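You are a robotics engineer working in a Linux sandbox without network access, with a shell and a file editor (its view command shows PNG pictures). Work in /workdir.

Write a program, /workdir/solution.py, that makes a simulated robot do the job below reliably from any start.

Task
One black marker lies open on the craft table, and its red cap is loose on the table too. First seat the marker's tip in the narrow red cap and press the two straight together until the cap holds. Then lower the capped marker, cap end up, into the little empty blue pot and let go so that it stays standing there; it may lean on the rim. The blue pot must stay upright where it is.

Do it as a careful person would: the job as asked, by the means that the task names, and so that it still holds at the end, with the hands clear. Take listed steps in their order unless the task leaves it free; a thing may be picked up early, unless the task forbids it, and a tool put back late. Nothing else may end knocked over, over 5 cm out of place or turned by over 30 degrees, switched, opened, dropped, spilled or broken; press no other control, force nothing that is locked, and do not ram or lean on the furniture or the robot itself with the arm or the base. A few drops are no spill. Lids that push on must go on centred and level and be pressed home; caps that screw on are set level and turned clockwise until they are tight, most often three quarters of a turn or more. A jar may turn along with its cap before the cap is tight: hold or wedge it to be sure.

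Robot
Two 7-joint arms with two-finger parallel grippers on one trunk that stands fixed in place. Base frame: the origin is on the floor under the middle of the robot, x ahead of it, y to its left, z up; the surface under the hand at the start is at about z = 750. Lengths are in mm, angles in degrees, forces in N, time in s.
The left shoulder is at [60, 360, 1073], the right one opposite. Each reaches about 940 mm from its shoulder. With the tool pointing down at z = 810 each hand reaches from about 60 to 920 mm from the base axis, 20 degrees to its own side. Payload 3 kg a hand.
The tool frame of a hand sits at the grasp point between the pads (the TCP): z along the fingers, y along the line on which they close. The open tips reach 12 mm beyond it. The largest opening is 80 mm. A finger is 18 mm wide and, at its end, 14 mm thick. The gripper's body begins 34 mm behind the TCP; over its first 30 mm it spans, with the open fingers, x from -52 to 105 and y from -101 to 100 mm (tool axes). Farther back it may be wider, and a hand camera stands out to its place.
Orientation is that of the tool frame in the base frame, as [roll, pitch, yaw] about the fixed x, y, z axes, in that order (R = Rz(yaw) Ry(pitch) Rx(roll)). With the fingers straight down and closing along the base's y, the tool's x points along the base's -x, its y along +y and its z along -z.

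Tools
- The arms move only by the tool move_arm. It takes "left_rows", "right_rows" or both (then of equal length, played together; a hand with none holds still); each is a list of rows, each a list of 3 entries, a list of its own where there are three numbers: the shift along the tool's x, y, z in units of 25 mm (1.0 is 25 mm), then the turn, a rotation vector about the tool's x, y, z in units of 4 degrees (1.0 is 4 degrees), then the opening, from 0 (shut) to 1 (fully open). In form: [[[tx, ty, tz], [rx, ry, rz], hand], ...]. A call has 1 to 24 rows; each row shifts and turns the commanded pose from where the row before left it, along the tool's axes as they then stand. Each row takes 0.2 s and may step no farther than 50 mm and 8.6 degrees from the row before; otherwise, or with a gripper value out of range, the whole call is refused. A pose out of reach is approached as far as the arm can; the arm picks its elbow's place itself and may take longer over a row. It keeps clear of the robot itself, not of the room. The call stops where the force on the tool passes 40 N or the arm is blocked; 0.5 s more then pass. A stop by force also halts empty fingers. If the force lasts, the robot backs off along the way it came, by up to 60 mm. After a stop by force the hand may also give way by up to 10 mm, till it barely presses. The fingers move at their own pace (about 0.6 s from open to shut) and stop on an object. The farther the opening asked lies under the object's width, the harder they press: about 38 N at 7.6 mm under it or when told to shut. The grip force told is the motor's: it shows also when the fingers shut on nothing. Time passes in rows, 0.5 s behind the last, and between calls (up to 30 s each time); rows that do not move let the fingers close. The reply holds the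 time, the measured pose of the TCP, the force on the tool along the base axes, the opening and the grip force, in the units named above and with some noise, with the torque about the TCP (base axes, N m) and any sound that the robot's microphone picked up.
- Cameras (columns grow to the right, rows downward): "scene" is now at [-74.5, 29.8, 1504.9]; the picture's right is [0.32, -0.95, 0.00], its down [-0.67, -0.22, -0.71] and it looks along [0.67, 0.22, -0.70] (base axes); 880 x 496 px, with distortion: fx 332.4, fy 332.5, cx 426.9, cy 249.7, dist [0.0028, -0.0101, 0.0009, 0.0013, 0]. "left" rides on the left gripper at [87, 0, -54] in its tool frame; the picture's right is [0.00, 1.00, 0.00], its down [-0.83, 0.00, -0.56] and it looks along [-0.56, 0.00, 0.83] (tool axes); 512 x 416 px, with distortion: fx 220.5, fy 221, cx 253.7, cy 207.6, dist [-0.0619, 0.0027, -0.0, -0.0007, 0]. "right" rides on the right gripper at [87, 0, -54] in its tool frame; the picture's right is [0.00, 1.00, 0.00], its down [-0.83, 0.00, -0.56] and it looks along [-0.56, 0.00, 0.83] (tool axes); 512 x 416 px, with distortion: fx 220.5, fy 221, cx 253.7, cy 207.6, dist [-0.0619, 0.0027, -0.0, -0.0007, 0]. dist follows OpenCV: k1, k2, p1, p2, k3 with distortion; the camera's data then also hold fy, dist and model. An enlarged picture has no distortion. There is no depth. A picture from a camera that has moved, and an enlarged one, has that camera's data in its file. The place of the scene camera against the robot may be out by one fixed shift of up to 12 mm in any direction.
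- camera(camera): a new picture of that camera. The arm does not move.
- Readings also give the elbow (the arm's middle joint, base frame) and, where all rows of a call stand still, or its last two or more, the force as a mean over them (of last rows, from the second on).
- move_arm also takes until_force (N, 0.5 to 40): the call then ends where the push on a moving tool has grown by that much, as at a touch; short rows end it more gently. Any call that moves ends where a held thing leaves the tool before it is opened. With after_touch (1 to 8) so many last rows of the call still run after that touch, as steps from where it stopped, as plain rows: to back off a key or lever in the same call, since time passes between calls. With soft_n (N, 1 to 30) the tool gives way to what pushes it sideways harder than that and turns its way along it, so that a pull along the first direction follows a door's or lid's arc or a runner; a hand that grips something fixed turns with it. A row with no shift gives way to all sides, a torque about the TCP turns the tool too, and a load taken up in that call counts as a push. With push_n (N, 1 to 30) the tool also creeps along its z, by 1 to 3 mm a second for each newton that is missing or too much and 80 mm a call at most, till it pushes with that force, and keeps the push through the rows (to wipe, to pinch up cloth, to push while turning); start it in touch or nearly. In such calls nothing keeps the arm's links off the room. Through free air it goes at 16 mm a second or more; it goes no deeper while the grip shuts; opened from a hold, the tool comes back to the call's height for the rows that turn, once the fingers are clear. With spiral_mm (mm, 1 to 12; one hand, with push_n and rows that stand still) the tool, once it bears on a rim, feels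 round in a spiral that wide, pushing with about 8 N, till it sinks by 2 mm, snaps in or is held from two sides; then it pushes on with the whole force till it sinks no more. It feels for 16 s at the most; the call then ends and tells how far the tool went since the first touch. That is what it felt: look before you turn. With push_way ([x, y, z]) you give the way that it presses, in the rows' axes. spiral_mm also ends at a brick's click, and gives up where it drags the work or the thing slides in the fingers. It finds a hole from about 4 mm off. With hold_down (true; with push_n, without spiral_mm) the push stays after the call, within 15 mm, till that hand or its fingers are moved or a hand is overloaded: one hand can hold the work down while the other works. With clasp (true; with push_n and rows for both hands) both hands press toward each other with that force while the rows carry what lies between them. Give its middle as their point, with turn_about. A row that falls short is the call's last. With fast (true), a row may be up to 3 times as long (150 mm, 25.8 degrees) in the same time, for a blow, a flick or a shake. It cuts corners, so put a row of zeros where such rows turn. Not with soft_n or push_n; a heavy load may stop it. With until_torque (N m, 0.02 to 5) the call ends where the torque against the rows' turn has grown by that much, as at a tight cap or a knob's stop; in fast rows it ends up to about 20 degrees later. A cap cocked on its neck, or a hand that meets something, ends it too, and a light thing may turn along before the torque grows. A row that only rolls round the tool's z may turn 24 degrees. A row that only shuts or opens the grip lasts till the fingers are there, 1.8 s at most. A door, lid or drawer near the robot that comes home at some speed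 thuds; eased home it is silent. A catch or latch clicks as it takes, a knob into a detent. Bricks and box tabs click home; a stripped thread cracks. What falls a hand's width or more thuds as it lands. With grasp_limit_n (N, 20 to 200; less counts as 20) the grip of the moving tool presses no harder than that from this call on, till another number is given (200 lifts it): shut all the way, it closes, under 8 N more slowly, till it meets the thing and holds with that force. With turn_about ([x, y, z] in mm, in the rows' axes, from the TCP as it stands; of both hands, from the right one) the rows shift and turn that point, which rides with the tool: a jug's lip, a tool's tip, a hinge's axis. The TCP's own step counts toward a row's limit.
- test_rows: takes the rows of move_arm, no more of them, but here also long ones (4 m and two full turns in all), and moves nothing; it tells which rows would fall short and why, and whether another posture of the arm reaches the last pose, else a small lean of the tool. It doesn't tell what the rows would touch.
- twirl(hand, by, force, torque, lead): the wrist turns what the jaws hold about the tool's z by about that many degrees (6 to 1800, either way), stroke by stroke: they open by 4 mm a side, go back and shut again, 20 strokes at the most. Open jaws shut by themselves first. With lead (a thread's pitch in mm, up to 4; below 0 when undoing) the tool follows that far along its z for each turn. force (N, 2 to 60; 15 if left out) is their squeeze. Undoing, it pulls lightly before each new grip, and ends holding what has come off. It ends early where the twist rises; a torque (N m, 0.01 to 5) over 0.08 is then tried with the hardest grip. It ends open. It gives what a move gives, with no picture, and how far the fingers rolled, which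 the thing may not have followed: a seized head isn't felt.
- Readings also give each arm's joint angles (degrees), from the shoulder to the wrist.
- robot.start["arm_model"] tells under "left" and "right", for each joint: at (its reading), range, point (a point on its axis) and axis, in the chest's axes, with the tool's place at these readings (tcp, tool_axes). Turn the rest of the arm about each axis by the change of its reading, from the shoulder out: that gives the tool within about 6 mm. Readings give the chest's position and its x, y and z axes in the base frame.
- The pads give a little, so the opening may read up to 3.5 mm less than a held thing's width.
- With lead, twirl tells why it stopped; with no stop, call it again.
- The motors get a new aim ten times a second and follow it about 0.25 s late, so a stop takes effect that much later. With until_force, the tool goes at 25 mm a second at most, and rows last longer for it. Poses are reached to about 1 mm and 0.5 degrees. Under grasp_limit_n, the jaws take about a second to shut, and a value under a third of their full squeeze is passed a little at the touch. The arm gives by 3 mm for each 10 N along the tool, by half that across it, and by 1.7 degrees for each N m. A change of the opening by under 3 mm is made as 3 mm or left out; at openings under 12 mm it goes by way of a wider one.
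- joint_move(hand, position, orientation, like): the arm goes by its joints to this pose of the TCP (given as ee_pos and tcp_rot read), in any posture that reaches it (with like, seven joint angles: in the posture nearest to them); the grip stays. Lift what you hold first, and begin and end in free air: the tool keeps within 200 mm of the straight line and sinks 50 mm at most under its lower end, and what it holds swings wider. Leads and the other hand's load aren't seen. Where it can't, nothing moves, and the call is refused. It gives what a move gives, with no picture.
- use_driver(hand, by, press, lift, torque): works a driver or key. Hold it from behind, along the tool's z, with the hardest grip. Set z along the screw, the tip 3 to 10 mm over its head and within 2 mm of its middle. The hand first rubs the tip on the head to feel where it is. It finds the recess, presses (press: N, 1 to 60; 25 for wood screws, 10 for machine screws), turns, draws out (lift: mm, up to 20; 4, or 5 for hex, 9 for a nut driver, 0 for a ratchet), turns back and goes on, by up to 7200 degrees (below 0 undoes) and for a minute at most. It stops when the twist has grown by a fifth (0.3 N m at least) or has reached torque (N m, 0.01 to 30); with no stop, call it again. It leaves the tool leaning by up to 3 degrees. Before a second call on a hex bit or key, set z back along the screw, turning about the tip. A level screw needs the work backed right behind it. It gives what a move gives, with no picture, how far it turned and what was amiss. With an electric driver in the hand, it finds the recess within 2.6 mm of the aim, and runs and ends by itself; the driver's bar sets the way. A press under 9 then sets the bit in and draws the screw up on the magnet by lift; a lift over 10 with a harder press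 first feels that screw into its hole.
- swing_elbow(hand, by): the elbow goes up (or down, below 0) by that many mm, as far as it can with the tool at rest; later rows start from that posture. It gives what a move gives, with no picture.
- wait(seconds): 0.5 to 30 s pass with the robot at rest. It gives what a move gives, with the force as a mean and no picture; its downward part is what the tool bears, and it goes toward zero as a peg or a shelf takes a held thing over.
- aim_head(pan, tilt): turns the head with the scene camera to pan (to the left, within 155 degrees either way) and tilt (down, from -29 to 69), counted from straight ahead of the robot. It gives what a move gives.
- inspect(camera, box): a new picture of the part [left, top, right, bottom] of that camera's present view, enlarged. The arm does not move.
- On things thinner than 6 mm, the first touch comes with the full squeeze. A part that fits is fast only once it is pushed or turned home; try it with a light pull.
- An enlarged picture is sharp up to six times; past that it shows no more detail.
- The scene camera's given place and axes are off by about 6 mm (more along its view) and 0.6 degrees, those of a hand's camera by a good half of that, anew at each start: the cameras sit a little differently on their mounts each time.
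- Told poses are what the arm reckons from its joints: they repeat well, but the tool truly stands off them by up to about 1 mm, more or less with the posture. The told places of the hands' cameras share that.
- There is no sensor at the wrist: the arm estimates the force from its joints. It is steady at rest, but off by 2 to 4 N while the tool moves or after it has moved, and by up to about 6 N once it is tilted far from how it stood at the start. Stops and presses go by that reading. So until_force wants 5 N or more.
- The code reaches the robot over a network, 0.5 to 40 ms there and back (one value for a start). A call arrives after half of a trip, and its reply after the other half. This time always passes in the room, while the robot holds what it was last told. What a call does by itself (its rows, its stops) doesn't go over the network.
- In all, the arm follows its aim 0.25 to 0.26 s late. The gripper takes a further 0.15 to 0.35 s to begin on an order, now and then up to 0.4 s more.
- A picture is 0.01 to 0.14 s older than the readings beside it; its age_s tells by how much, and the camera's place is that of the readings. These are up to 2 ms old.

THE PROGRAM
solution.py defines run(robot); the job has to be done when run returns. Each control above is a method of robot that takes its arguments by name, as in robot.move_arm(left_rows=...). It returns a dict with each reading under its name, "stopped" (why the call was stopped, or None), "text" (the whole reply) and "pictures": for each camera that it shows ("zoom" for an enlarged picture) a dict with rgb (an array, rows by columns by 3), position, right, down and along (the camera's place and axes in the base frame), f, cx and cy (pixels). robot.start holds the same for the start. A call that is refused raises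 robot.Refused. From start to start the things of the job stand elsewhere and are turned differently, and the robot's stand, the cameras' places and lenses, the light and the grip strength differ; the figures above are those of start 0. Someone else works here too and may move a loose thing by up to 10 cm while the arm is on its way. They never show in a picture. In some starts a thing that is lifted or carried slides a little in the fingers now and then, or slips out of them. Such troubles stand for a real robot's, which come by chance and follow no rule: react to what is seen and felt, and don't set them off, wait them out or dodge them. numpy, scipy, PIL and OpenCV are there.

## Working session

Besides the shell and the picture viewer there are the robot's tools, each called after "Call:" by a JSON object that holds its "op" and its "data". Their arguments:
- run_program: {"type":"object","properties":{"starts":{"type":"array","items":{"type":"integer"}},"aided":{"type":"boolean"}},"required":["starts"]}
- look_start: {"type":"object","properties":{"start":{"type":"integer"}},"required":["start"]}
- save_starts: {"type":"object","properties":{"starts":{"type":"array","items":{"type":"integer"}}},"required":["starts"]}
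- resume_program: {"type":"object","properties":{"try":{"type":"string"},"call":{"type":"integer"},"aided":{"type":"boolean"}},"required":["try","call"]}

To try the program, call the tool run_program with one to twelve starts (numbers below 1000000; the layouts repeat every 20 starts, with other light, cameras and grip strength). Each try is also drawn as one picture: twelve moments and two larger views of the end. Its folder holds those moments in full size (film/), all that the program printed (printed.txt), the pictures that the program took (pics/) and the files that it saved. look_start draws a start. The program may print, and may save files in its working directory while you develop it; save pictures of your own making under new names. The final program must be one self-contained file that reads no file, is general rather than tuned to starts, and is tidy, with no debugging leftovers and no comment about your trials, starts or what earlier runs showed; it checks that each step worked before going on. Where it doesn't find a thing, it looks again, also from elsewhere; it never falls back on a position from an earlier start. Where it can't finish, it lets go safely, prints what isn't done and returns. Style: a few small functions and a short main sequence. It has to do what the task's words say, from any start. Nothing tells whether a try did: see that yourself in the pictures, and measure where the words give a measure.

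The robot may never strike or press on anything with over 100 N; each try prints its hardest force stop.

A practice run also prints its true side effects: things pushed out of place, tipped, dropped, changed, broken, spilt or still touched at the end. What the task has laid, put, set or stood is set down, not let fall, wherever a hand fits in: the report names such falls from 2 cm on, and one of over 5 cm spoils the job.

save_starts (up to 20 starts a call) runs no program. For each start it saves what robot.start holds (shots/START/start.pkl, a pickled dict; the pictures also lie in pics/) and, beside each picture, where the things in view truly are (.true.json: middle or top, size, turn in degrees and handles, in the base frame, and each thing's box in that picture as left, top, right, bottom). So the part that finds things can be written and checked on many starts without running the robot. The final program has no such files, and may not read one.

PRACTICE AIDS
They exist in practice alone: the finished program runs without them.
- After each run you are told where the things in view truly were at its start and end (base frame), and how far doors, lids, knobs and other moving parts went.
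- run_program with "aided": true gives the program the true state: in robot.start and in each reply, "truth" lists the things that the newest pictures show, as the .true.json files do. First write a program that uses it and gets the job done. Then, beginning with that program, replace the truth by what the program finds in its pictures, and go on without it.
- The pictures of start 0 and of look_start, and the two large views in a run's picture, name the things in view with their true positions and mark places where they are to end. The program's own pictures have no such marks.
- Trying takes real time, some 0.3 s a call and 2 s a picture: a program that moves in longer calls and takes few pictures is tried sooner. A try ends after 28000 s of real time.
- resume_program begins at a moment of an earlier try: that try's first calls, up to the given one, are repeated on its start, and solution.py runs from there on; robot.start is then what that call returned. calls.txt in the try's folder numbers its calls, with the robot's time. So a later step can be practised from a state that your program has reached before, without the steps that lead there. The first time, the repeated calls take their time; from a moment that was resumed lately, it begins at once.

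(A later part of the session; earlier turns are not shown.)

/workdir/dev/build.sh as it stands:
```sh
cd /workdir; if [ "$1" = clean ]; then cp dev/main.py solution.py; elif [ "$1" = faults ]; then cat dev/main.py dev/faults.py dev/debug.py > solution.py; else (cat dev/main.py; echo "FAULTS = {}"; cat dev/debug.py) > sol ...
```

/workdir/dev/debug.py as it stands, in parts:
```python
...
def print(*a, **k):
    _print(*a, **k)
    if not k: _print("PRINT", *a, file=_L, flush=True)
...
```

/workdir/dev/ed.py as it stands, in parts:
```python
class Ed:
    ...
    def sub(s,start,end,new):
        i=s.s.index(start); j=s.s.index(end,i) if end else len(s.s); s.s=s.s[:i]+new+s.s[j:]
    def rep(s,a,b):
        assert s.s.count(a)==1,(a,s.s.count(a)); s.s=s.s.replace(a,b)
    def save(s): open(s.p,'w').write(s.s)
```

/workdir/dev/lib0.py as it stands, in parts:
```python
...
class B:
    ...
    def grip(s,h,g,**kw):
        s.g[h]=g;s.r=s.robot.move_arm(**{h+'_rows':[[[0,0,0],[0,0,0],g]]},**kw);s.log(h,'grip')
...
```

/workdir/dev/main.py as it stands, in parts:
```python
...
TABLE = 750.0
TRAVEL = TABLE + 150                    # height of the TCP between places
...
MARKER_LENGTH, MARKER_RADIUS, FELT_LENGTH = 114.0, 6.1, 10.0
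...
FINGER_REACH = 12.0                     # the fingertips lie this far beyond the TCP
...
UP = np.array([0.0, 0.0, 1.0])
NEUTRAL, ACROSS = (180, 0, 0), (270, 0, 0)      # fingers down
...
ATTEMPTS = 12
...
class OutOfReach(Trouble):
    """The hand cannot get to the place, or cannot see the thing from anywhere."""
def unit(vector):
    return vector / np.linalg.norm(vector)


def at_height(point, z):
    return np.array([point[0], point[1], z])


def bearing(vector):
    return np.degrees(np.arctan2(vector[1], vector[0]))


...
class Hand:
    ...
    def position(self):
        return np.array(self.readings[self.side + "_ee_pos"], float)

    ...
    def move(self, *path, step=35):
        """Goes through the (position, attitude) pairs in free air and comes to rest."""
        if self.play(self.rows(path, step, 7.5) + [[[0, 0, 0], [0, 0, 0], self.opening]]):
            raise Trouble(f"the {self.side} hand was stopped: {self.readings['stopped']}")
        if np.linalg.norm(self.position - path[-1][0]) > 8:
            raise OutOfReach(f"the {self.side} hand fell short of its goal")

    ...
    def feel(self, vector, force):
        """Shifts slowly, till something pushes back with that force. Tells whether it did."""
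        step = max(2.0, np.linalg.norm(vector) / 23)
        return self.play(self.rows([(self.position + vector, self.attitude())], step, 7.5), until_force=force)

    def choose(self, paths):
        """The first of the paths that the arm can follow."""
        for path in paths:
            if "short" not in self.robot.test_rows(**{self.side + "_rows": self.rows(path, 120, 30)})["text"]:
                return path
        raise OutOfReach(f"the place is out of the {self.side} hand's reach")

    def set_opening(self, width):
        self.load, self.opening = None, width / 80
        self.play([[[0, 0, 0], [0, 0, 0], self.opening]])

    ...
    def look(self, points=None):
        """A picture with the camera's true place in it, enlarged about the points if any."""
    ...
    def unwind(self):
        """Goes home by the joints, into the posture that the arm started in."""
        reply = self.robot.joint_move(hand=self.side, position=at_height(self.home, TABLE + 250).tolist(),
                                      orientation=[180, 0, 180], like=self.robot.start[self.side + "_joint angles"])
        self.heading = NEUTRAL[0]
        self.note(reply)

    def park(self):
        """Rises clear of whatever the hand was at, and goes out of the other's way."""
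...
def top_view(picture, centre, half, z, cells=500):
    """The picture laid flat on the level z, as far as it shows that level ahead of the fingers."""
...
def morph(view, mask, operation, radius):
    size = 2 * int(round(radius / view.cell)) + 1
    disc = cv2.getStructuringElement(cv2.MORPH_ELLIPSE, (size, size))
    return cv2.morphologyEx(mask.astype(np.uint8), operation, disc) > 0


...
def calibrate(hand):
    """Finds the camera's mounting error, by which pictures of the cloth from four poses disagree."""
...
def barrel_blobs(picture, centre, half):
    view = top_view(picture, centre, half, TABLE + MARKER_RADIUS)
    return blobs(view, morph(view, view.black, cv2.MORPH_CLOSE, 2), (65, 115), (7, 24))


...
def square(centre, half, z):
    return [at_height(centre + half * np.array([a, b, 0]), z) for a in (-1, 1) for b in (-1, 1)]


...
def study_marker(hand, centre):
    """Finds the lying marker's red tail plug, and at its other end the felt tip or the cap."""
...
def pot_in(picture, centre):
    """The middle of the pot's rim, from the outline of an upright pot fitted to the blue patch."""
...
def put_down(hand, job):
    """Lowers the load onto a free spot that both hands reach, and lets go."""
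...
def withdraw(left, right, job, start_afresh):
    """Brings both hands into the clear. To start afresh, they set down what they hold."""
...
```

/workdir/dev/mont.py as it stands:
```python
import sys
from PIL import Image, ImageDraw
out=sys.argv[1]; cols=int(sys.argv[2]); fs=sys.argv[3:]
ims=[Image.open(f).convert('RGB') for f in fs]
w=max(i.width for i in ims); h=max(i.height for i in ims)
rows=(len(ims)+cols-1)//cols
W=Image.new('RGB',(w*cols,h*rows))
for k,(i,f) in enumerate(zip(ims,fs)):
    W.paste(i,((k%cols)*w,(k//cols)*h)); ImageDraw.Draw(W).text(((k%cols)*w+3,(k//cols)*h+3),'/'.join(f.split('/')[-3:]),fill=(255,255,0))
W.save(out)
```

View /tmp/sm.png

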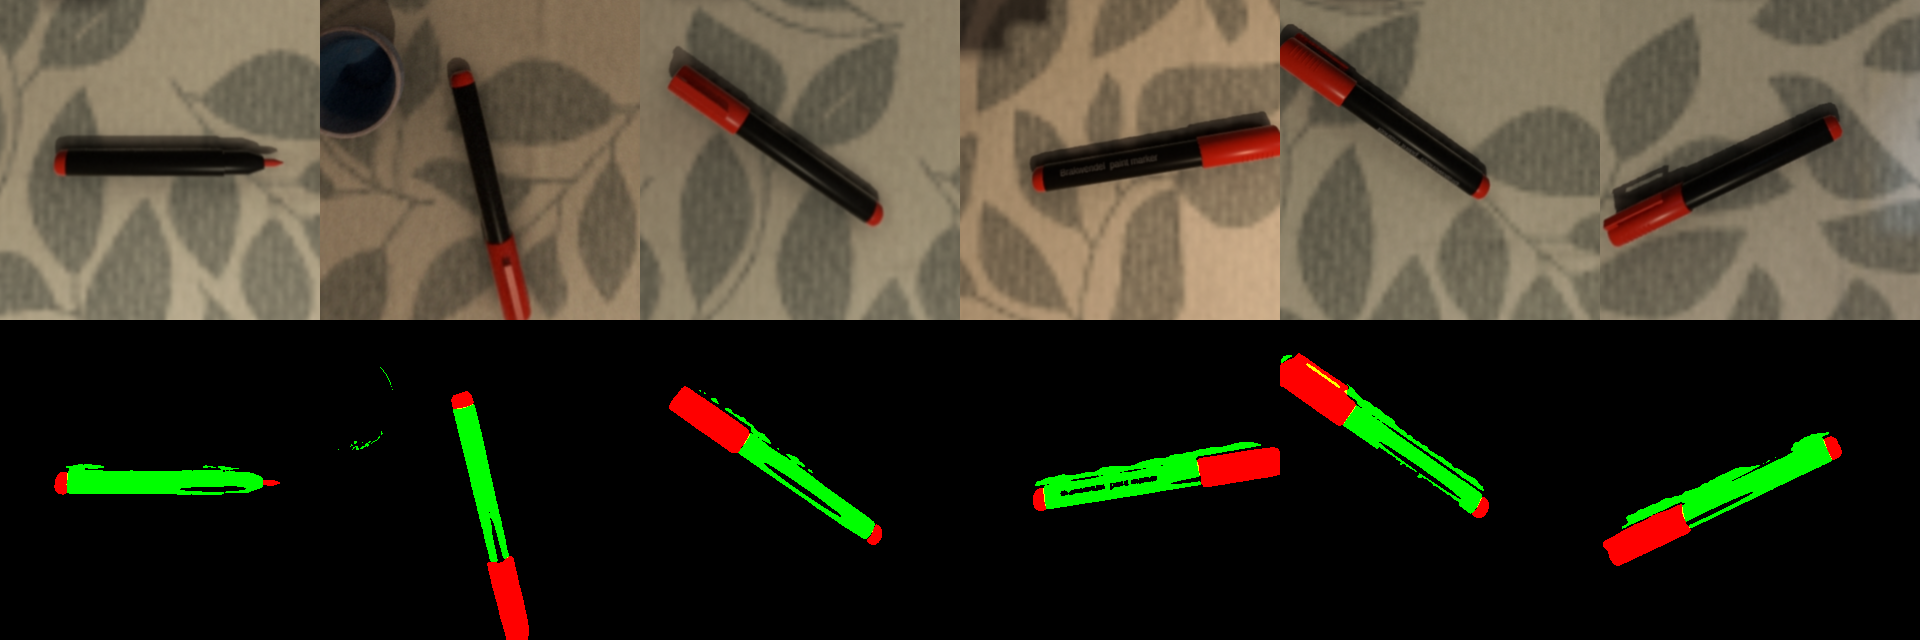

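```bash
cd /workdir && sed -n 355,386p runs/022_start9/log.txt | cut -c1-230; echo ......; grep -n -B14 -A6 "other arm" runs/022_start16/log.txt | grep -v "test " | cut -c1-230 | tail -50
```

```text
  #251 t371.1 r n2 uf [441.6, -55.2, 810.6] [-180.0, 0.0, 56.0] F [0.6, -0.4, -0.5] w 34.0 33.9 g 0.0 q [115  61 -72 132  78  58 115]  
  #252 t376.4 r n24 uf7 [442.0, -55.7, 764.4] [-180.0, 0.0, 56.0] F [-0.1, 1.5, 0.7] w 34.0 33.9 g 0.0 q [111  64 -66 130  83  55 112]  
  #253 t377.5 r n1 uf [442.1, -55.8, 764.4] [-180.0, 0.0, 56.0] F [0.1, 1.4, 0.8] w 34.0 11.5 g 27.3 q [111  64 -66 130  83  55 112]  
  #254 t379.3 r n6 uf [442.0, -56.1, 849.9] [-180.0, 0.1, 56.0] F [-0.5, 0.5, 0.0] w 34.0 11.5 g 27.2 q [118  58 -78 134  72  60 116]  
< pick (None, 'marker[456, -34, 843]y-31t90 pot[491, -238, 770]y-160t0 cap[482, 5, 845]y149t90')
> put_down
  #255 t384.7 r n24 uf [487.0, 193.7, 896.9] [179.7, 0.1, -136.6] F [-0.3, -0.4, -1.2] w 34.0 11.5 g 26.5 q [ 87  48 -45  89  38  60 -12]  
  #256 t386.1 r n4 uf [487.2, 193.6, 812.4] [-180.0, -0.1, -136.3] F [-1.1, 1.2, -0.2] w 34.0 11.5 g 27.3 q [ 84  55 -39  88  41  53 -13]  
PRINT Trouble: the right hand fell short of its goal.
> withdraw
  #257 t387.8 r n6 uf [487.0, 193.8, 899.8] [-180.0, -0.1, -136.3] F [0.2, 0.9, -1.4] w 34.0 11.5 g 27.3 q [ 86  47 -44  88  36  60 -11]  
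  #258 t391.1 r n14 uf [480.5, -240.4, 899.1] [180.0, 0.3, -179.9] F [0.3, 0.9, -0.9] w 34.0 11.5 g 27.2 q [110  15 -91 148  27  34  -3]  
  #259 t392.0 l n2 uf [449.9, 429.9, 900.5] [179.8, 0.2, 180.0] F [1.0, 0.7, -0.1] w 34.0 11.5 g 0.1 q [-71 -15  65 156  26  33 -28]  
> put_down
  #260 t395.2 r n17 uf [490.6, 197.8, 899.7] [179.6, 0.0, -126.5] F [0.0, 0.9, -1.7] w 34.0 11.5 g 26.9 q [ 83  46 -39  87  32  59 -19]  
PRINT Trouble: the right hand fell short of its goal.
> withdraw
  #261 t396.5 r n4 uf [489.8, 198.1, 950.7] [179.6, 0.0, -126.6] F [0.6, 0.6, -1.0] w 34.0 11.5 g 27.1 q [ 79  39 -34  86  24  62 -14]  
  #262 t399.8 r n14 uf [481.1, -240.3, 900.4] [-179.9, 0.0, -179.9] F [0.1, 0.3, -1.0] w 34.0 11.5 g 27.1 q [ 80  -2 -65 149  -4  32  19]  
  #263 t400.8 l n2 uf [449.5, 430.2, 899.7] [-179.7, -0.3, 180.0] F [0.2, -0.3, -0.4] w 34.0 11.5 g 0.1 q [-71 -15  65 156  25  34 -28]  
> put_down
  #264 t404.7 r n17 uf [490.2, 210.4, 815.3] [-179.8, 0.2, -124.9] F [0.0, 0.2, -1.0] w 34.0 11.5 g 27.3 q [ 72  51 -24  85  24  49 -15]  
  #265 t410.0 r n24 uf5 [490.2, 209.8, 763.2] [-179.7, 0.1, -124.9] F [-0.3, 0.8, -0.3] w 34.0 11.5 g 27.1 q [ 71  57 -23  82  26  46 -16]  stopped in row 24 (right hand): the force on the tool changed by as much as
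  #266 t411.2 r n1 uf [490.2, 209.8, 763.2] [-179.7, 0.1, -124.9] F [-0.5, 0.9, -0.6] w 34.0 33.5 g 0.0 q [ 71  57 -23  82  26  46 -16]  
  #267 t413.3 r n8 uf [490.4, 209.6, 898.9] [-179.8, 0.1, -124.9] F [0.7, 0.7, -2.3] w 34.0 33.5 g 0.0 q [ 74  43 -27  85  22  56 -14]  
  #268 t416.6 r n14 uf [478.7, -240.3, 900.4] [179.8, 0.0, 179.9] F [-0.6, 0.9, -2.0] w 34.0 33.5 g 0.0 q [ 76  -3 -60 150  -4  32  19]  
< put_down (None, 'marker[475, 188, 757]y149t89 pot[491, -238, 770]y-160t0 cap[448, 149, 759]y-31t89')
  #269 PRINT joint_move right [480.5, -240.4, 999.7] [ 12. -13.   4. 145.   2.  49.  15.] None
  #270 PRINT joint_move left [450.0, 430.4, 1000.3] [-19. -21.   8. 152.   4.  49. -13.] None
< withdraw (None, 'marker[475, 188, 757]y149t89 pot[491, -238, 770]y-160t0 cap[448, 149, 759]y-31t89')
  #271 t422.9 r n4 uf [479.2, -240.0, 900.3] [179.9, -0.1, -180.0] F [0.0, -0.4, -1.1] w 34.0 33.5 g 0.0 q [ 11  -1   5 149   0  32  16]  
> find
......
244-> shows_in_pot
245-  #158 t230.2 r n5 uf [657.3, -413.5, 969.1] [-179.9, 0.1, 179.7] F [0.6, 0.6, -0.7] w 45.1 0.0 g 31.5 q [-56  25  55 113 -26  54  12]  
246-  pic #159 [38] right
247-< shows_in_pot (False, 'marker[680, -239, 757]y-169t89 pot[655, -370, 770]y59t0 cap[674, -193, 756]y10t89')
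248-  #160 t231.6 r n4 uf [657.7, -414.4, 1019.8] [-179.9, 0.1, 179.7] F [0.0, 0.3, -1.1] w 45.1 0.0 g 32.0 q [-58  20  58 111 -20  60   9]  
249-  #161 t234.0 r n9 uf [479.8, -240.2, 899.8] [179.7, 0.2, -179.8] F [0.0, -1.6, -0.1] w 45.1 0.0 g 32.5 q [-58  -4  75 150   8  32  10]  
250-> find
251-  #162 t236.7 l n11 uf [429.4, 119.8, 1000.8] [-179.9, 0.0, -179.9] F [-0.2, 0.8, -0.6] w 45.1 0.0 g 0.1 q [  4 -15  29 144   9  49  26]  
252-  pic #163 [39] left
253-  #164 t238.6 l n6 uf [520.9, 250.4, 999.1] [-179.9, 0.0, -179.8] F [-0.2, -0.5, -0.6] w 45.1 0.0 g 0.0 q [ -4  -8  18 138   3  49  11]  
254-  pic #165 [40] left
255-  #166 t241.2 l n10 uf [518.1, -50.6, 1000.8] [180.0, 0.0, 179.7] F [-0.6, 0.5, -0.8] w 45.1 0.0 g 0.2 q [ 12  18  32 109 -11  56  49]  
256-  pic #167 [41] left
257-> study_marker
261-  #171 t242.8 l n4 uf [518.0, -50.1, 1050.9] [-179.9, 0.0, 179.7] F [-0.2, 1.3, -1.9] w 45.1 0.0 g 0.1 q [ 11  15  33 105  -9  63  47]  
262-  #172 t246.6 l n16 uf [450.5, 429.8, 900.9] [179.9, 0.0, -180.0] F [0.0, 1.0, -0.8] w 45.1 0.0 g 0.1 q [-14  -7   4 157   1  30 -11]  
263-> find
264-  #173 t248.3 r n6 uf [499.9, -239.9, 1049.8] [-179.8, 0.2, -179.8] F [0.3, -1.0, -1.6] w 45.1 0.0 g 32.1 q [-44 -26  55 137  24  61  -4]  
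265-  pic #174 [42] right
266-> study_marker
--
377-> put_down
378-  #257 t388.4 l n11 uf [488.7, 210.2, 816.1] [-179.9, -0.2, 114.8] F [0.1, 0.6, -0.2] w 15.6 34.1 g 43.2 q [-43  29  55 142 -51  31 -10]  
379-  #258 t393.7 l n24 uf5 [488.9, 210.5, 763.6] [-179.8, -0.2, 115.3] F [0.1, -0.1, -0.5] w 15.6 34.1 g 43.5 q [-33  36  43 138 -61  27  -3]  stopped in row 24 (left hand): the force on the tool changed by as much as 
380-  #259 t394.9 l n1 uf [488.9, 210.5, 763.6] [-179.9, -0.2, 115.3] F [0.2, 0.0, -0.5] w 33.6 34.1 g 0.1 q [-33  36  43 138 -61  27  -3]  
381-  #260 t397.0 l n8 uf [489.2, 210.4, 899.2] [-179.9, -0.2, 115.3] F [-0.1, 0.5, -0.6] w 33.6 34.1 g 0.1 q [-66  18  82 144 -31  37 -24]  
382-  #261 t399.6 l n10 uf [450.0, 430.4, 900.9] [-179.9, 0.3, -180.0] F [1.5, 0.0, 0.5] w 33.6 34.1 g 0.1 q [-123   20  107  155  -34   36   14]  
383-< put_down (None, 'marker[467, 261, 757]y25t89 pot[655, -370, 770]y59t0 cap[486, 218, 759]y-155t89')
384-> find
385-> study_cap
386-  #263 t403.2 r n15 uf [574.9, 210.8, 898.7] [-179.8, -0.1, 179.9] F [-0.3, -0.4, -2.2] w 33.6 34.1 g 0.1 q [ 23  61  45  62 -41  71  64]  
387-  pic #264 [63] right
388-> hollowness
390-  #267 t405.6 r n10 uf [486.3, 260.9, 895.2] [178.6, -3.1, 129.1] F [1.4, -2.1, -1.5] w 33.6 34.1 g 0.2 q [ 38  50  24  74 -18  58 114]  stopped in row 9 (left hand): the force on the tool passed its limit at 55 
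391:PRINT Trouble: the right hand was stopped: stopped in row 9 (left hand): the force on the tool passed its limit at 55 N (the readings are from after the stop) (hand on the other arm); the commanded pose is now the measured one
392-> withdraw
393-  #268 t407.0 r n4 uf [484.2, 263.8, 945.6] [179.3, -2.0, 128.5] F [0.2, -0.1, -1.9] w 33.6 34.1 g 0.0 q [ 40  47  24  71 -17  65 115]  
394-  #269 t410.7 r n16 uf [478.3, -240.4, 898.3] [179.8, 0.1, 179.8] F [-0.3, 0.7, -1.7] w 33.6 34.1 g 0.0 q [ -7  -1  23 150   1  31  15]  
395-  #270 t412.1 l n4 uf [448.8, 442.5, 949.2] [-178.6, 0.1, -179.6] F [2.0, 0.5, -2.0] w 33.6 34.1 g 0.0 q [-131   30  116  153  -36   47   14]  
396-  #271 t413.2 l n3 uf [450.5, 430.0, 899.6] [-179.9, 0.0, 179.9] F [1.6, 1.1, 1.5] w 33.6 34.1 g 0.0 q [-122   19  107  155  -33   35   13]  
397-  #272 PRINT joint_move right [480.2, -240.0, 1000.4] [  8. -14.   8. 145.   2.  49.  14.] None
```

```bash
cd /workdir && python3 - <<'E'
import json,glob,numpy as np
for s in range(20):
    f=sorted(glob.glob(f'shots/{s}/pics/*scene.true.json'))[0]
    T=json.load(open(f))
    T=T if isinstance(T,list) else T.get('things',T)
    out=[]
    for t in T:
        c=t.get('centre') or t.get('top')
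        if s==0: print({k:t[k] for k in t if k in('name','centre','top','size')})
        if c and c[1]>300 and c[0]<760: out.append((t['name'][:12],[int(x) for x in c]))
    print(s,out)
E
python3 dev/mont.py /tmp/m.png 2 shots/0/pics/000_scene.png shots/9/pics/000_scene.png shots/16/pics/000_scene.png shots/4/pics/000_scene.png
```

```text
{'name': 'red marker', 'centre': [420.0, 7.0, 756.0], 'size': [13.0, 13.0, 114.0]}
{'name': 'painted mini pot', 'centre': [624.0, -182.0, 770.0], 'size': [47.0, 47.0, 40.0]}
{'name': 'lemon yellow marker cap', 'centre': [680.0, 193.0, 838.0], 'size': [18.0, 14.0, 40.0]}
{'name': 'grey marker cap', 'centre': [693.0, 164.0, 845.0], 'size': [18.0, 14.0, 40.0]}
{'name': 'royal blue marker cap', 'centre': [716.0, 186.0, 858.0], 'size': [18.0, 14.0, 40.0]}
{'name': 'white marker cap', 'centre': [687.0, 219.0, 839.0], 'size': [18.0, 14.0, 40.0]}
{'name': 'lilac marker cap', 'centre': [720.0, 174.0, 858.0], 'size': [18.0, 14.0, 40.0]}
{'name': 'mint marker cap', 'centre': [706.0, 148.0, 842.0], 'size': [18.0, 14.0, 40.0]}
{'name': 'ivory marker cap', 'centre': [728.0, 196.0, 857.0], 'size': [18.0, 14.0, 40.0]}
{'name': 'bunny tail', 'centre': [654.0, 123.0, 799.0], 'size': [12.0, 14.0, 40.0]}
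{'name': 'statice sprig', 'centre': [641.0, 99.0, 793.0], 'size': [22.0, 16.0, 29.0]}
{'name': 'cotton boll', 'centre': [648.0, 137.0, 791.0], 'size': [18.0, 26.0, 25.0]}
{'name': 'pale pink marker cap', 'centre': [712.0, 236.0, 840.0], 'size': [18.0, 14.0, 40.0]}
{'name': 'small cotton boll', 'centre': [637.0, 109.0, 788.0], 'size': [24.0, 14.0, 19.0]}
{'name': 'straw flower', 'centre': [670.0, 104.0, 799.0], 'size': [15.0, 14.0, 41.0]}
{'name': 'seed head', 'centre': [656.0, 96.0, 794.0], 'size': [14.0, 18.0, 31.0]}
0 []
1 []
2 []
3 []
4 []
5 [('white marker', [737, 319, 839])]
6 []
7 []
8 []
9 []
10 []
11 [('white marker', [738, 319, 839])]
12 []
13 []
14 []
15 [('white marker', [687, 319, 839])]
16 []
17 []
18 []
19 []
```

View /tmp/m.png

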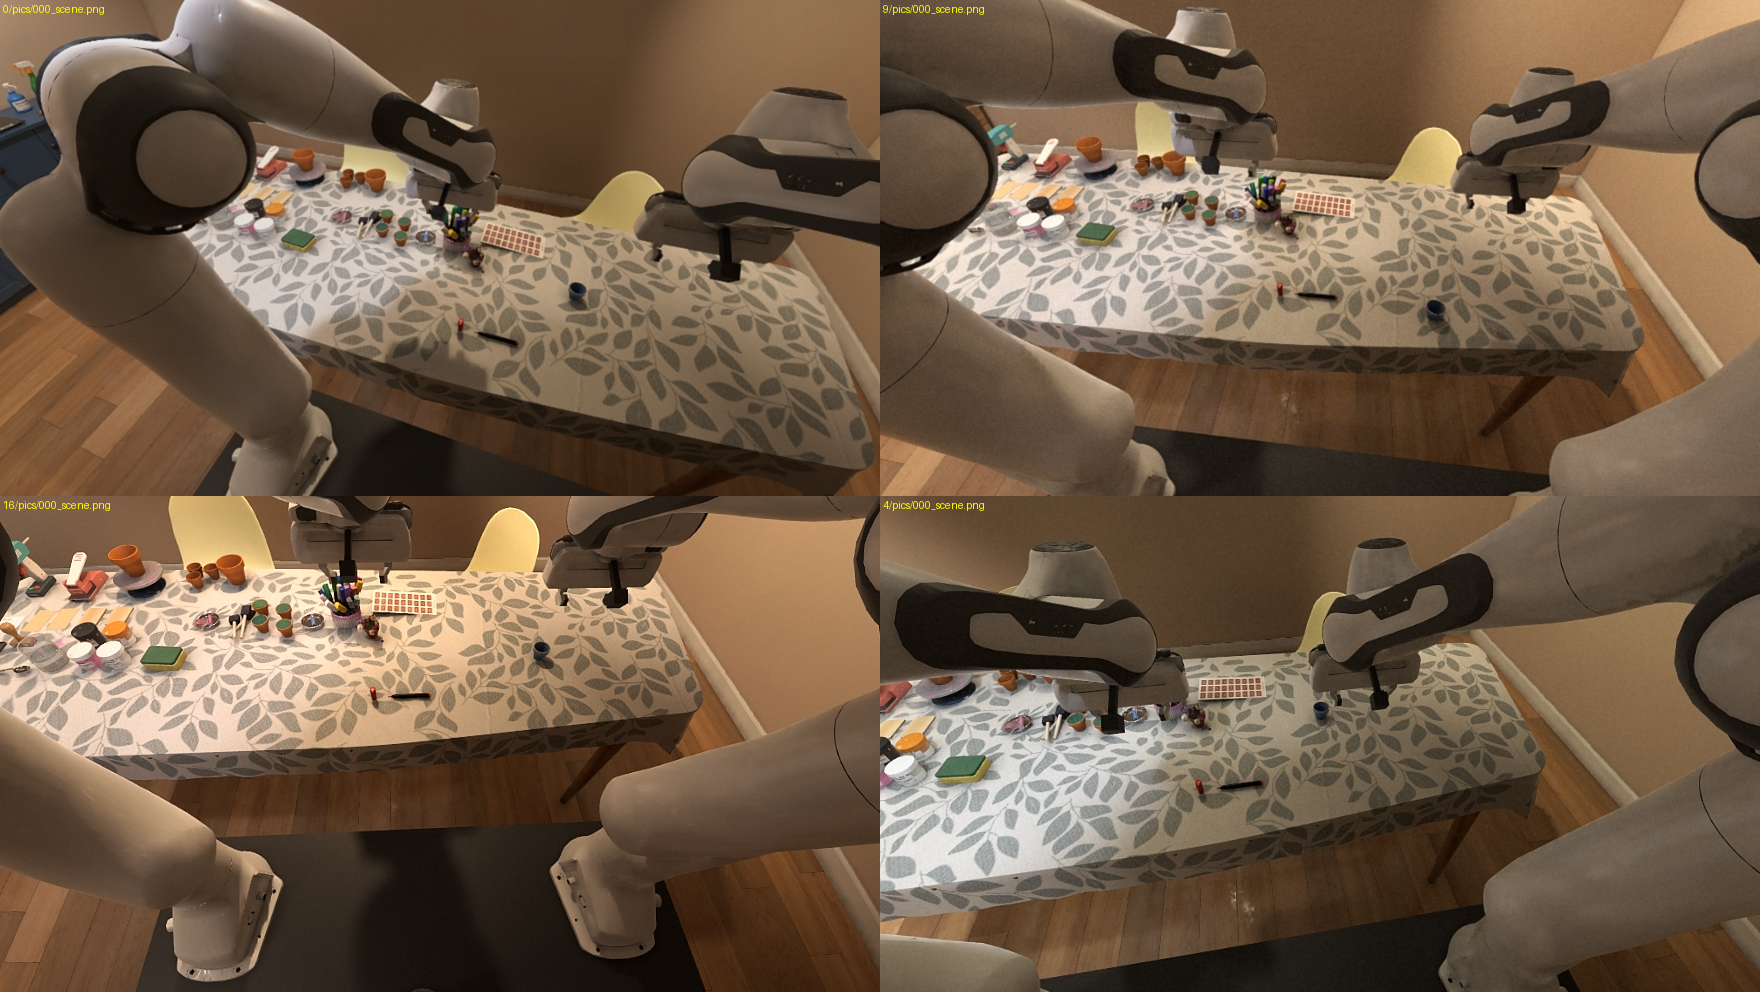

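```bash
cd /workdir && grep -n -B12 -A3 "passed its limit" runs/022_start6/log.txt | cut -c1-260; grep -E "^< study_cap" runs/022_start6/log.txt | cut -c1-90 | sort | uniq -c | sort -rn | head -5;  grep -A1 -E "^> study_cap" runs/022_start6/log.txt | grep "#" | awk '{print $3,$6,$7,$8}' | head -40
```

```text
509-  #409 t599.4 r n10 uf [459.4, 60.3, 1000.4] [-179.9, -0.1, 180.0] F [1.1, -0.1, 0.1] w 11.2 0.0 g 31.1 q [ 22  11  25 117  -6  54  50]  
510-  pic #410 [129] right
511-  #411 t602.6 r n13 uf [620.1, -301.2, 999.6] [179.9, 0.3, -179.9] F [0.2, 0.9, 0.5] w 11.2 0.0 g 30.9 q [  0   7   7 121  -1  52   7]  
512-  pic #412 [130] right
513-  #413 t605.3 r n10 uf [561.0, 1.6, 1050.4] [-179.9, -0.1, 180.0] F [0.8, 1.2, 0.9] w 11.2 0.0 g 31.2 q [ 18  14  19 104  -5  63  39]  
514-  pic #414 [131] right
515-  #415 t608.5 r n13 uf [348.6, -349.9, 999.3] [179.6, 0.1, -180.0] F [0.4, 1.2, 0.8] w 11.2 0.0 g 31.1 q [  3 -44  -2 169  -1  55   3]  
516-  pic #416 [132] right
517-  #417 t609.9 r n4 uf [348.3, -349.8, 1049.3] [179.7, 0.1, -180.0] F [0.8, 1.6, 0.9] w 11.2 0.0 g 30.7 q [  3 -49  -1 164  -1  65   3]  
518-  #418 t612.1 r n8 uf [480.9, -240.5, 899.2] [-179.9, 0.0, 179.9] F [0.2, 0.5, 0.2] w 11.2 0.0 g 31.2 q [  8  -1   8 149   0  32  16]  
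519-> put_down
520-  #419 t616.0 l n17 uf [488.9, 10.2, 815.3] [-179.9, 0.2, 114.9] F [0.9, 0.7, 1.5] w 11.2 0.0 g 40.1 q [ 15  28  22 126 -21  30 -12]  
521:  #420 t621.2 l n24 uf5 [489.5, 9.0, 762.5] [-179.9, 0.2, 114.9] F [1.3, -0.1, 1.0] w 11.2 0.0 g 40.0 q [ 19  35  18 123 -25  25  -9]  stopped in row 24 (left hand): the force on the tool passed its limit at 40
522-  #421 t622.4 l n1 uf [489.3, 9.0, 762.5] [-179.9, 0.2, 114.9] F [1.0, -0.1, 0.8] w 34.1 0.0 g 0.1 q [ 19  35  18 123 -25  25  -9]  
523-  #422 t624.5 l n8 uf [489.1, 9.2, 900.1] [-179.9, 0.2, 114.9] F [0.5, 0.8, 0.9] w 34.1 0.0 g 0.1 q [ 11  17  28 126 -12  39 -17]  
524-  #423 t628.0 l n14 uf [450.0, 430.4, 900.1] [-179.9, 0.0, 179.9] F [1.4, 0.2, 1.7] w 34.1 0.0 g 0.0 q [-15  -7   5 157   1  30 -11]  
      1 < study_cap ({'centre': array([519.7, 149.3, 790. ]), 'direction': array([-0., -0., -1.])}
      1 < study_cap ({'centre': array([519.5, 149.2, 790. ]), 'direction': array([-0., -0., -1.])}
      1 < study_cap (None, 'marker[449, 414, 927]y-2t10 pot[680, -288, 770]y120t0 cap[328, -200, 9
r [609.6, 157.9, 898.5]
r [606.4, 151.1, 900.4]
r [577.3, -54.3, 900.4]
```

```bash
cd /workdir && cp dev/main.py dev/main_v22.py && cat > /tmp/e.py <<'E'
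import sys; sys.path.insert(0,'/workdir/dev')
from ed import Ed
e=Ed()
e.sub('''def study_marker(hand, centre):''','''def pot_in(picture, centre):''','''def study_marker(hand, centre):
    """Finds the lying marker's flat red tail plug, and at its other end the slender felt tip or the cap."""
    hand.move(*hand.choose([(at_height(centre, TRAVEL), (h, 0, 0))] for h in (180, 140, 220)))
    picture = hand.look(square(centre, 80, TABLE))
    view = top_view(picture, centre, 100, TABLE + MARKER_RADIUS)
    labels = cv2.connectedComponents(view.red.astype(np.uint8))[1]
    for barrel in barrel_blobs(picture, centre, 100):
        touching = set(labels[morph(view, barrel.patch, cv2.MORPH_DILATE, 3)]) - {0}
        reds = [view.points[labels == label] for label in touching]
        reds = [red for red in reds if len(red) * view.cell ** 2 > 6]
        reds.sort(key=lambda red: (red @ barrel.axis).std() / ((red @ np.cross(UP, barrel.axis)).std() + 0.2))
        for plug, front in combinations([red.mean(0) for red in reds], 2):
            if 90 < np.linalg.norm(front - plug) < MARKER_LENGTH:
                direction = unit(front - plug)
                tail = plug - PLUG_LENGTH / 2 * direction
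                return SimpleNamespace(centre=(plug + front) / 2, end=tail + MARKER_LENGTH * direction,
                                       direction=direction, grip=tail + 27 * direction, headings=(bearing(direction),))
    return None


''')
e.rep('MARKER_LENGTH, MARKER_RADIUS, FELT_LENGTH = 114.0, 6.1, 10.0','MARKER_LENGTH, MARKER_RADIUS, FELT_LENGTH, PLUG_LENGTH = 114.0, 6.1, 10.0, 6.0')
e.save()
E
python3 /tmp/e.py; cat dev/ed.py; grep -n "def pot_in" dev/main.py; cat > /tmp/sm3.py <<'E'
import sys, pickle, numpy as np, glob, re, os
sys.path.insert(0,'/workdir/dev')
import main as M, main_v22 as O
from types import SimpleNamespace as NS
res=[]
for run in sorted(glob.glob('/workdir/runs/0[12]*')):
    if not os.path.exists(run+'/pics.pkl') or not os.path.exists(run+'/log.txt') or int(run.split('/')[-1][:3])<12: continue
    P=None
    L=open(run+'/log.txt').read().split('\n')
    for i,l in enumerate(L):
        if l.startswith('< study_marker') and 'pic' in L[i-1]:
            m=re.search(r'\[(\d+)\]',L[i-1])
            if not m: continue
            P=P or pickle.load(open(run+'/pics.pkl','rb'))
            p=P[int(m.group(1))]; centre=np.mean(p['pts'],0)
            h=NS(move=lambda *a:None,choose=lambda g:[],look=lambda pts:p)
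            t=p['truth'].get('red marker')
            if not t: continue
            c=np.array(t['centre'])
            out=[]
            for mod in (O,M):
                s=mod.study_marker(h,centre)
                if s is None: out+= [np.nan]*3; continue
                d=c-(s.end-57*s.direction)
                out+=[d@s.direction, d@np.cross(M.UP,s.direction), M.bearing(s.direction)]
            res.append(out)
            if c[2]<760 and (np.isnan(out).any() or abs(out[3])>3.5 or abs(out[4])>2.5 or abs((out[2]-out[5]+180)%360-180)>2): print(run[-12:],m.group(1),np.round(out,1),c,t['yaw'])
res=np.array(res); print(len(res), np.nanmedian(res,0).round(2), np.nanstd(res,0).round(2))
E
python3 /tmp/sm3.py
```

```text
class Ed:
    def __init__(s,p='/workdir/dev/main.py'): s.p=p; s.s=open(p).read()
    def sub(s,start,end,new):
        i=s.s.index(start); j=s.s.index(end,i) if end else len(s.s); s.s=s.s[:i]+new+s.s[j:]
    def rep(s,a,b):
        assert s.s.count(a)==1,(a,s.s.count(a)); s.s=s.s.replace(a,b)
    def save(s): open(s.p,'w').write(s.s)
419:def pot_in(picture, centre):
/020_start75 11 [-0.7  2.5 89.7  0.3  3.  90.4] [420. 107. 756.] 180.0
/022_start16 43 [-3.000e-01 -0.000e+00  1.019e+02 -1.000e-01  3.400e+00  9.940e+01] [ 680. -239.  757.] -169.0
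/022_start16 44 [-3.00e-01 -4.00e-01  1.02e+02 -1.00e-01  3.10e+00  9.93e+01] [ 680. -239.  757.] -169.0
/022_start16 45 [   0.5   -3.8   52.9    2.9    1.3 -126. ] [472. -16. 757.] -34.0
/022_start16 46 [   0.6   -3.6   52.9    3.6    1.2 -126. ] [472. -16. 757.] -34.0
/022_start16 64 [nan nan nan nan nan nan] [467. 261. 757.] 25.0
/022_start16 66 [ -0.5   1.8 -68.2   0.2  -1.6 -64.6] [467. 261. 757.] 25.0
/022_start16 67 [ -0.1   2.  -68.3   0.9  -1.6 -64.5] [467. 261. 757.] 25.0
/022_start19 33 [-1.000e-01 -2.500e+00 -1.262e+02  1.300e+00 -3.500e+00 -1.244e+02] [474. -15. 757.] 145.0
/022_start19 34 [   0.5   -2.3 -126.     1.8   -3.2 -124.4] [474. -15. 757.] 145.0
s/022_start9 31 [  -0.6    1.8 -127.1    0.8    0.4 -124.9] [474. -11. 757.] -38.0
s/022_start9 32 [ -11.1   -2.1   52.3    1.3    0.3 -124.9] [474. -11. 757.] -38.0
136 [-0.52 -0.1  89.67  0.46  0.75 90.3 ] [ 1.58  1.23 59.56  1.33  1.09 66.86]
```

```bash
cd /workdir && cat > /tmp/e.py <<'E'
import sys; sys.path.insert(0,'/workdir/dev')
from ed import Ed
e=Ed()
e.rep('''    """The hand cannot get to the place, or cannot see the thing from anywhere."""
''','''    """The hand cannot get to the place."""


class Unseen(OutOfReach):
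    """The hand cannot see the thing from anywhere."""
''')
e.rep('raise OutOfReach(f"the {item.name} is nowhere to be seen")','raise Unseen(f"the {item.name} is nowhere to be seen")')
e.rep('''    for lookout in hand.lookouts * 2:
        hand.move((np.array(lookout), NEUTRAL))
''','''    for heading, lookout in product((NEUTRAL[0], hand.easy_heading), hand.lookouts):
        hand.move((np.array(lookout), (heading, 0, 0)))
''')
e.rep('from itertools import combinations','from itertools import combinations, product')
e.rep('def calibrate(hand):','def calibrate(hand, spot):')
e.rep('at_height(hand.home + [x, y, 0], TABLE + lift)','at_height(np.add(spot, (x, y)), TABLE + lift)')
e.rep('hand.home + [60, 0, 0], 250, TABLE)','np.add(spot, (60, 0)), 250, TABLE)')
e.rep('''    calibrate(left)
    calibrate(right)
    trouble = None
    for _ in range(ATTEMPTS):
        try:
            if trouble:
                withdraw(left, right, job, not isinstance(trouble, Missed))
''','''    calibrate(left, (450, 430))
    calibrate(right, (480, -240))
    troubles = []
    while len(troubles) < ATTEMPTS and sum(isinstance(trouble, Unseen) for trouble in troubles) < 2:
        try:
            if troubles:
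                withdraw(left, right, job, not isinstance(troubles[-1], Missed))
''')
e.rep('''        except (Trouble, robot.Refused) as error:
            trouble = error
''','''        except (Trouble, robot.Refused) as trouble:
            troubles.append(trouble)
''')
e.rep('"left", (450, 430, 0)','"left", (450, 510, 0)')
e.rep('"right", (480, -240, 0)','"right", (480, -330, 0)')
e.rep('for y in (0, -110, 110, 200))','for y in (0, 70, -70, 140, -140))')
e.rep('''    hand.feel(-58 * UP, 5)
    hand.set_opening(34)
    item.place = spot
    hand.park()
''','''    hand.feel((LOWEST - hand.position[2]) * UP, 5)
    hand.set_opening(34)
    item.place = spot
    hand.park()
    hand.unwind()
''')
e.rep('FINGER_REACH = 12.0                     # the fingertips lie this far beyond the TCP\n','')
e.rep('''CARRY = TABLE + 185                     # the same with the marker hanging from the hand
''','''CARRY = TABLE + 185                     # the same with the marker hanging from the hand
LOWEST = TABLE + 14                     # and with the fingertips just off the table
''')
e.rep('max(seen.grip[2], TABLE + FINGER_REACH + 2)','max(seen.grip[2], LOWEST)')
e.rep('''        if hand.load:
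            put_down(hand, job)
        hand.unwind()
''','''        hand.unwind()
        if hand.load:
            put_down(hand, job)
''')
e.save()
E
python3 /tmp/e.py; cat > dev/faults.py <<'E'
FAULTS = {
 3: [("<measure_hanging", 1, "right", "drop")],
 9: [("<measure_hanging", 1, "right", "drop")],
 16: [("<measure_hanging", 1, "right", "toss")],
 5: [("<line_up", 1, "right", "trouble")],
 7: [("<measure_hanging", 1, "right", "trouble")],
 6: [(">line_up", 1, "right", ("at", (330, -200, 930)))],
}
E
sh dev/build.sh faults
```

```text
(no output)
```

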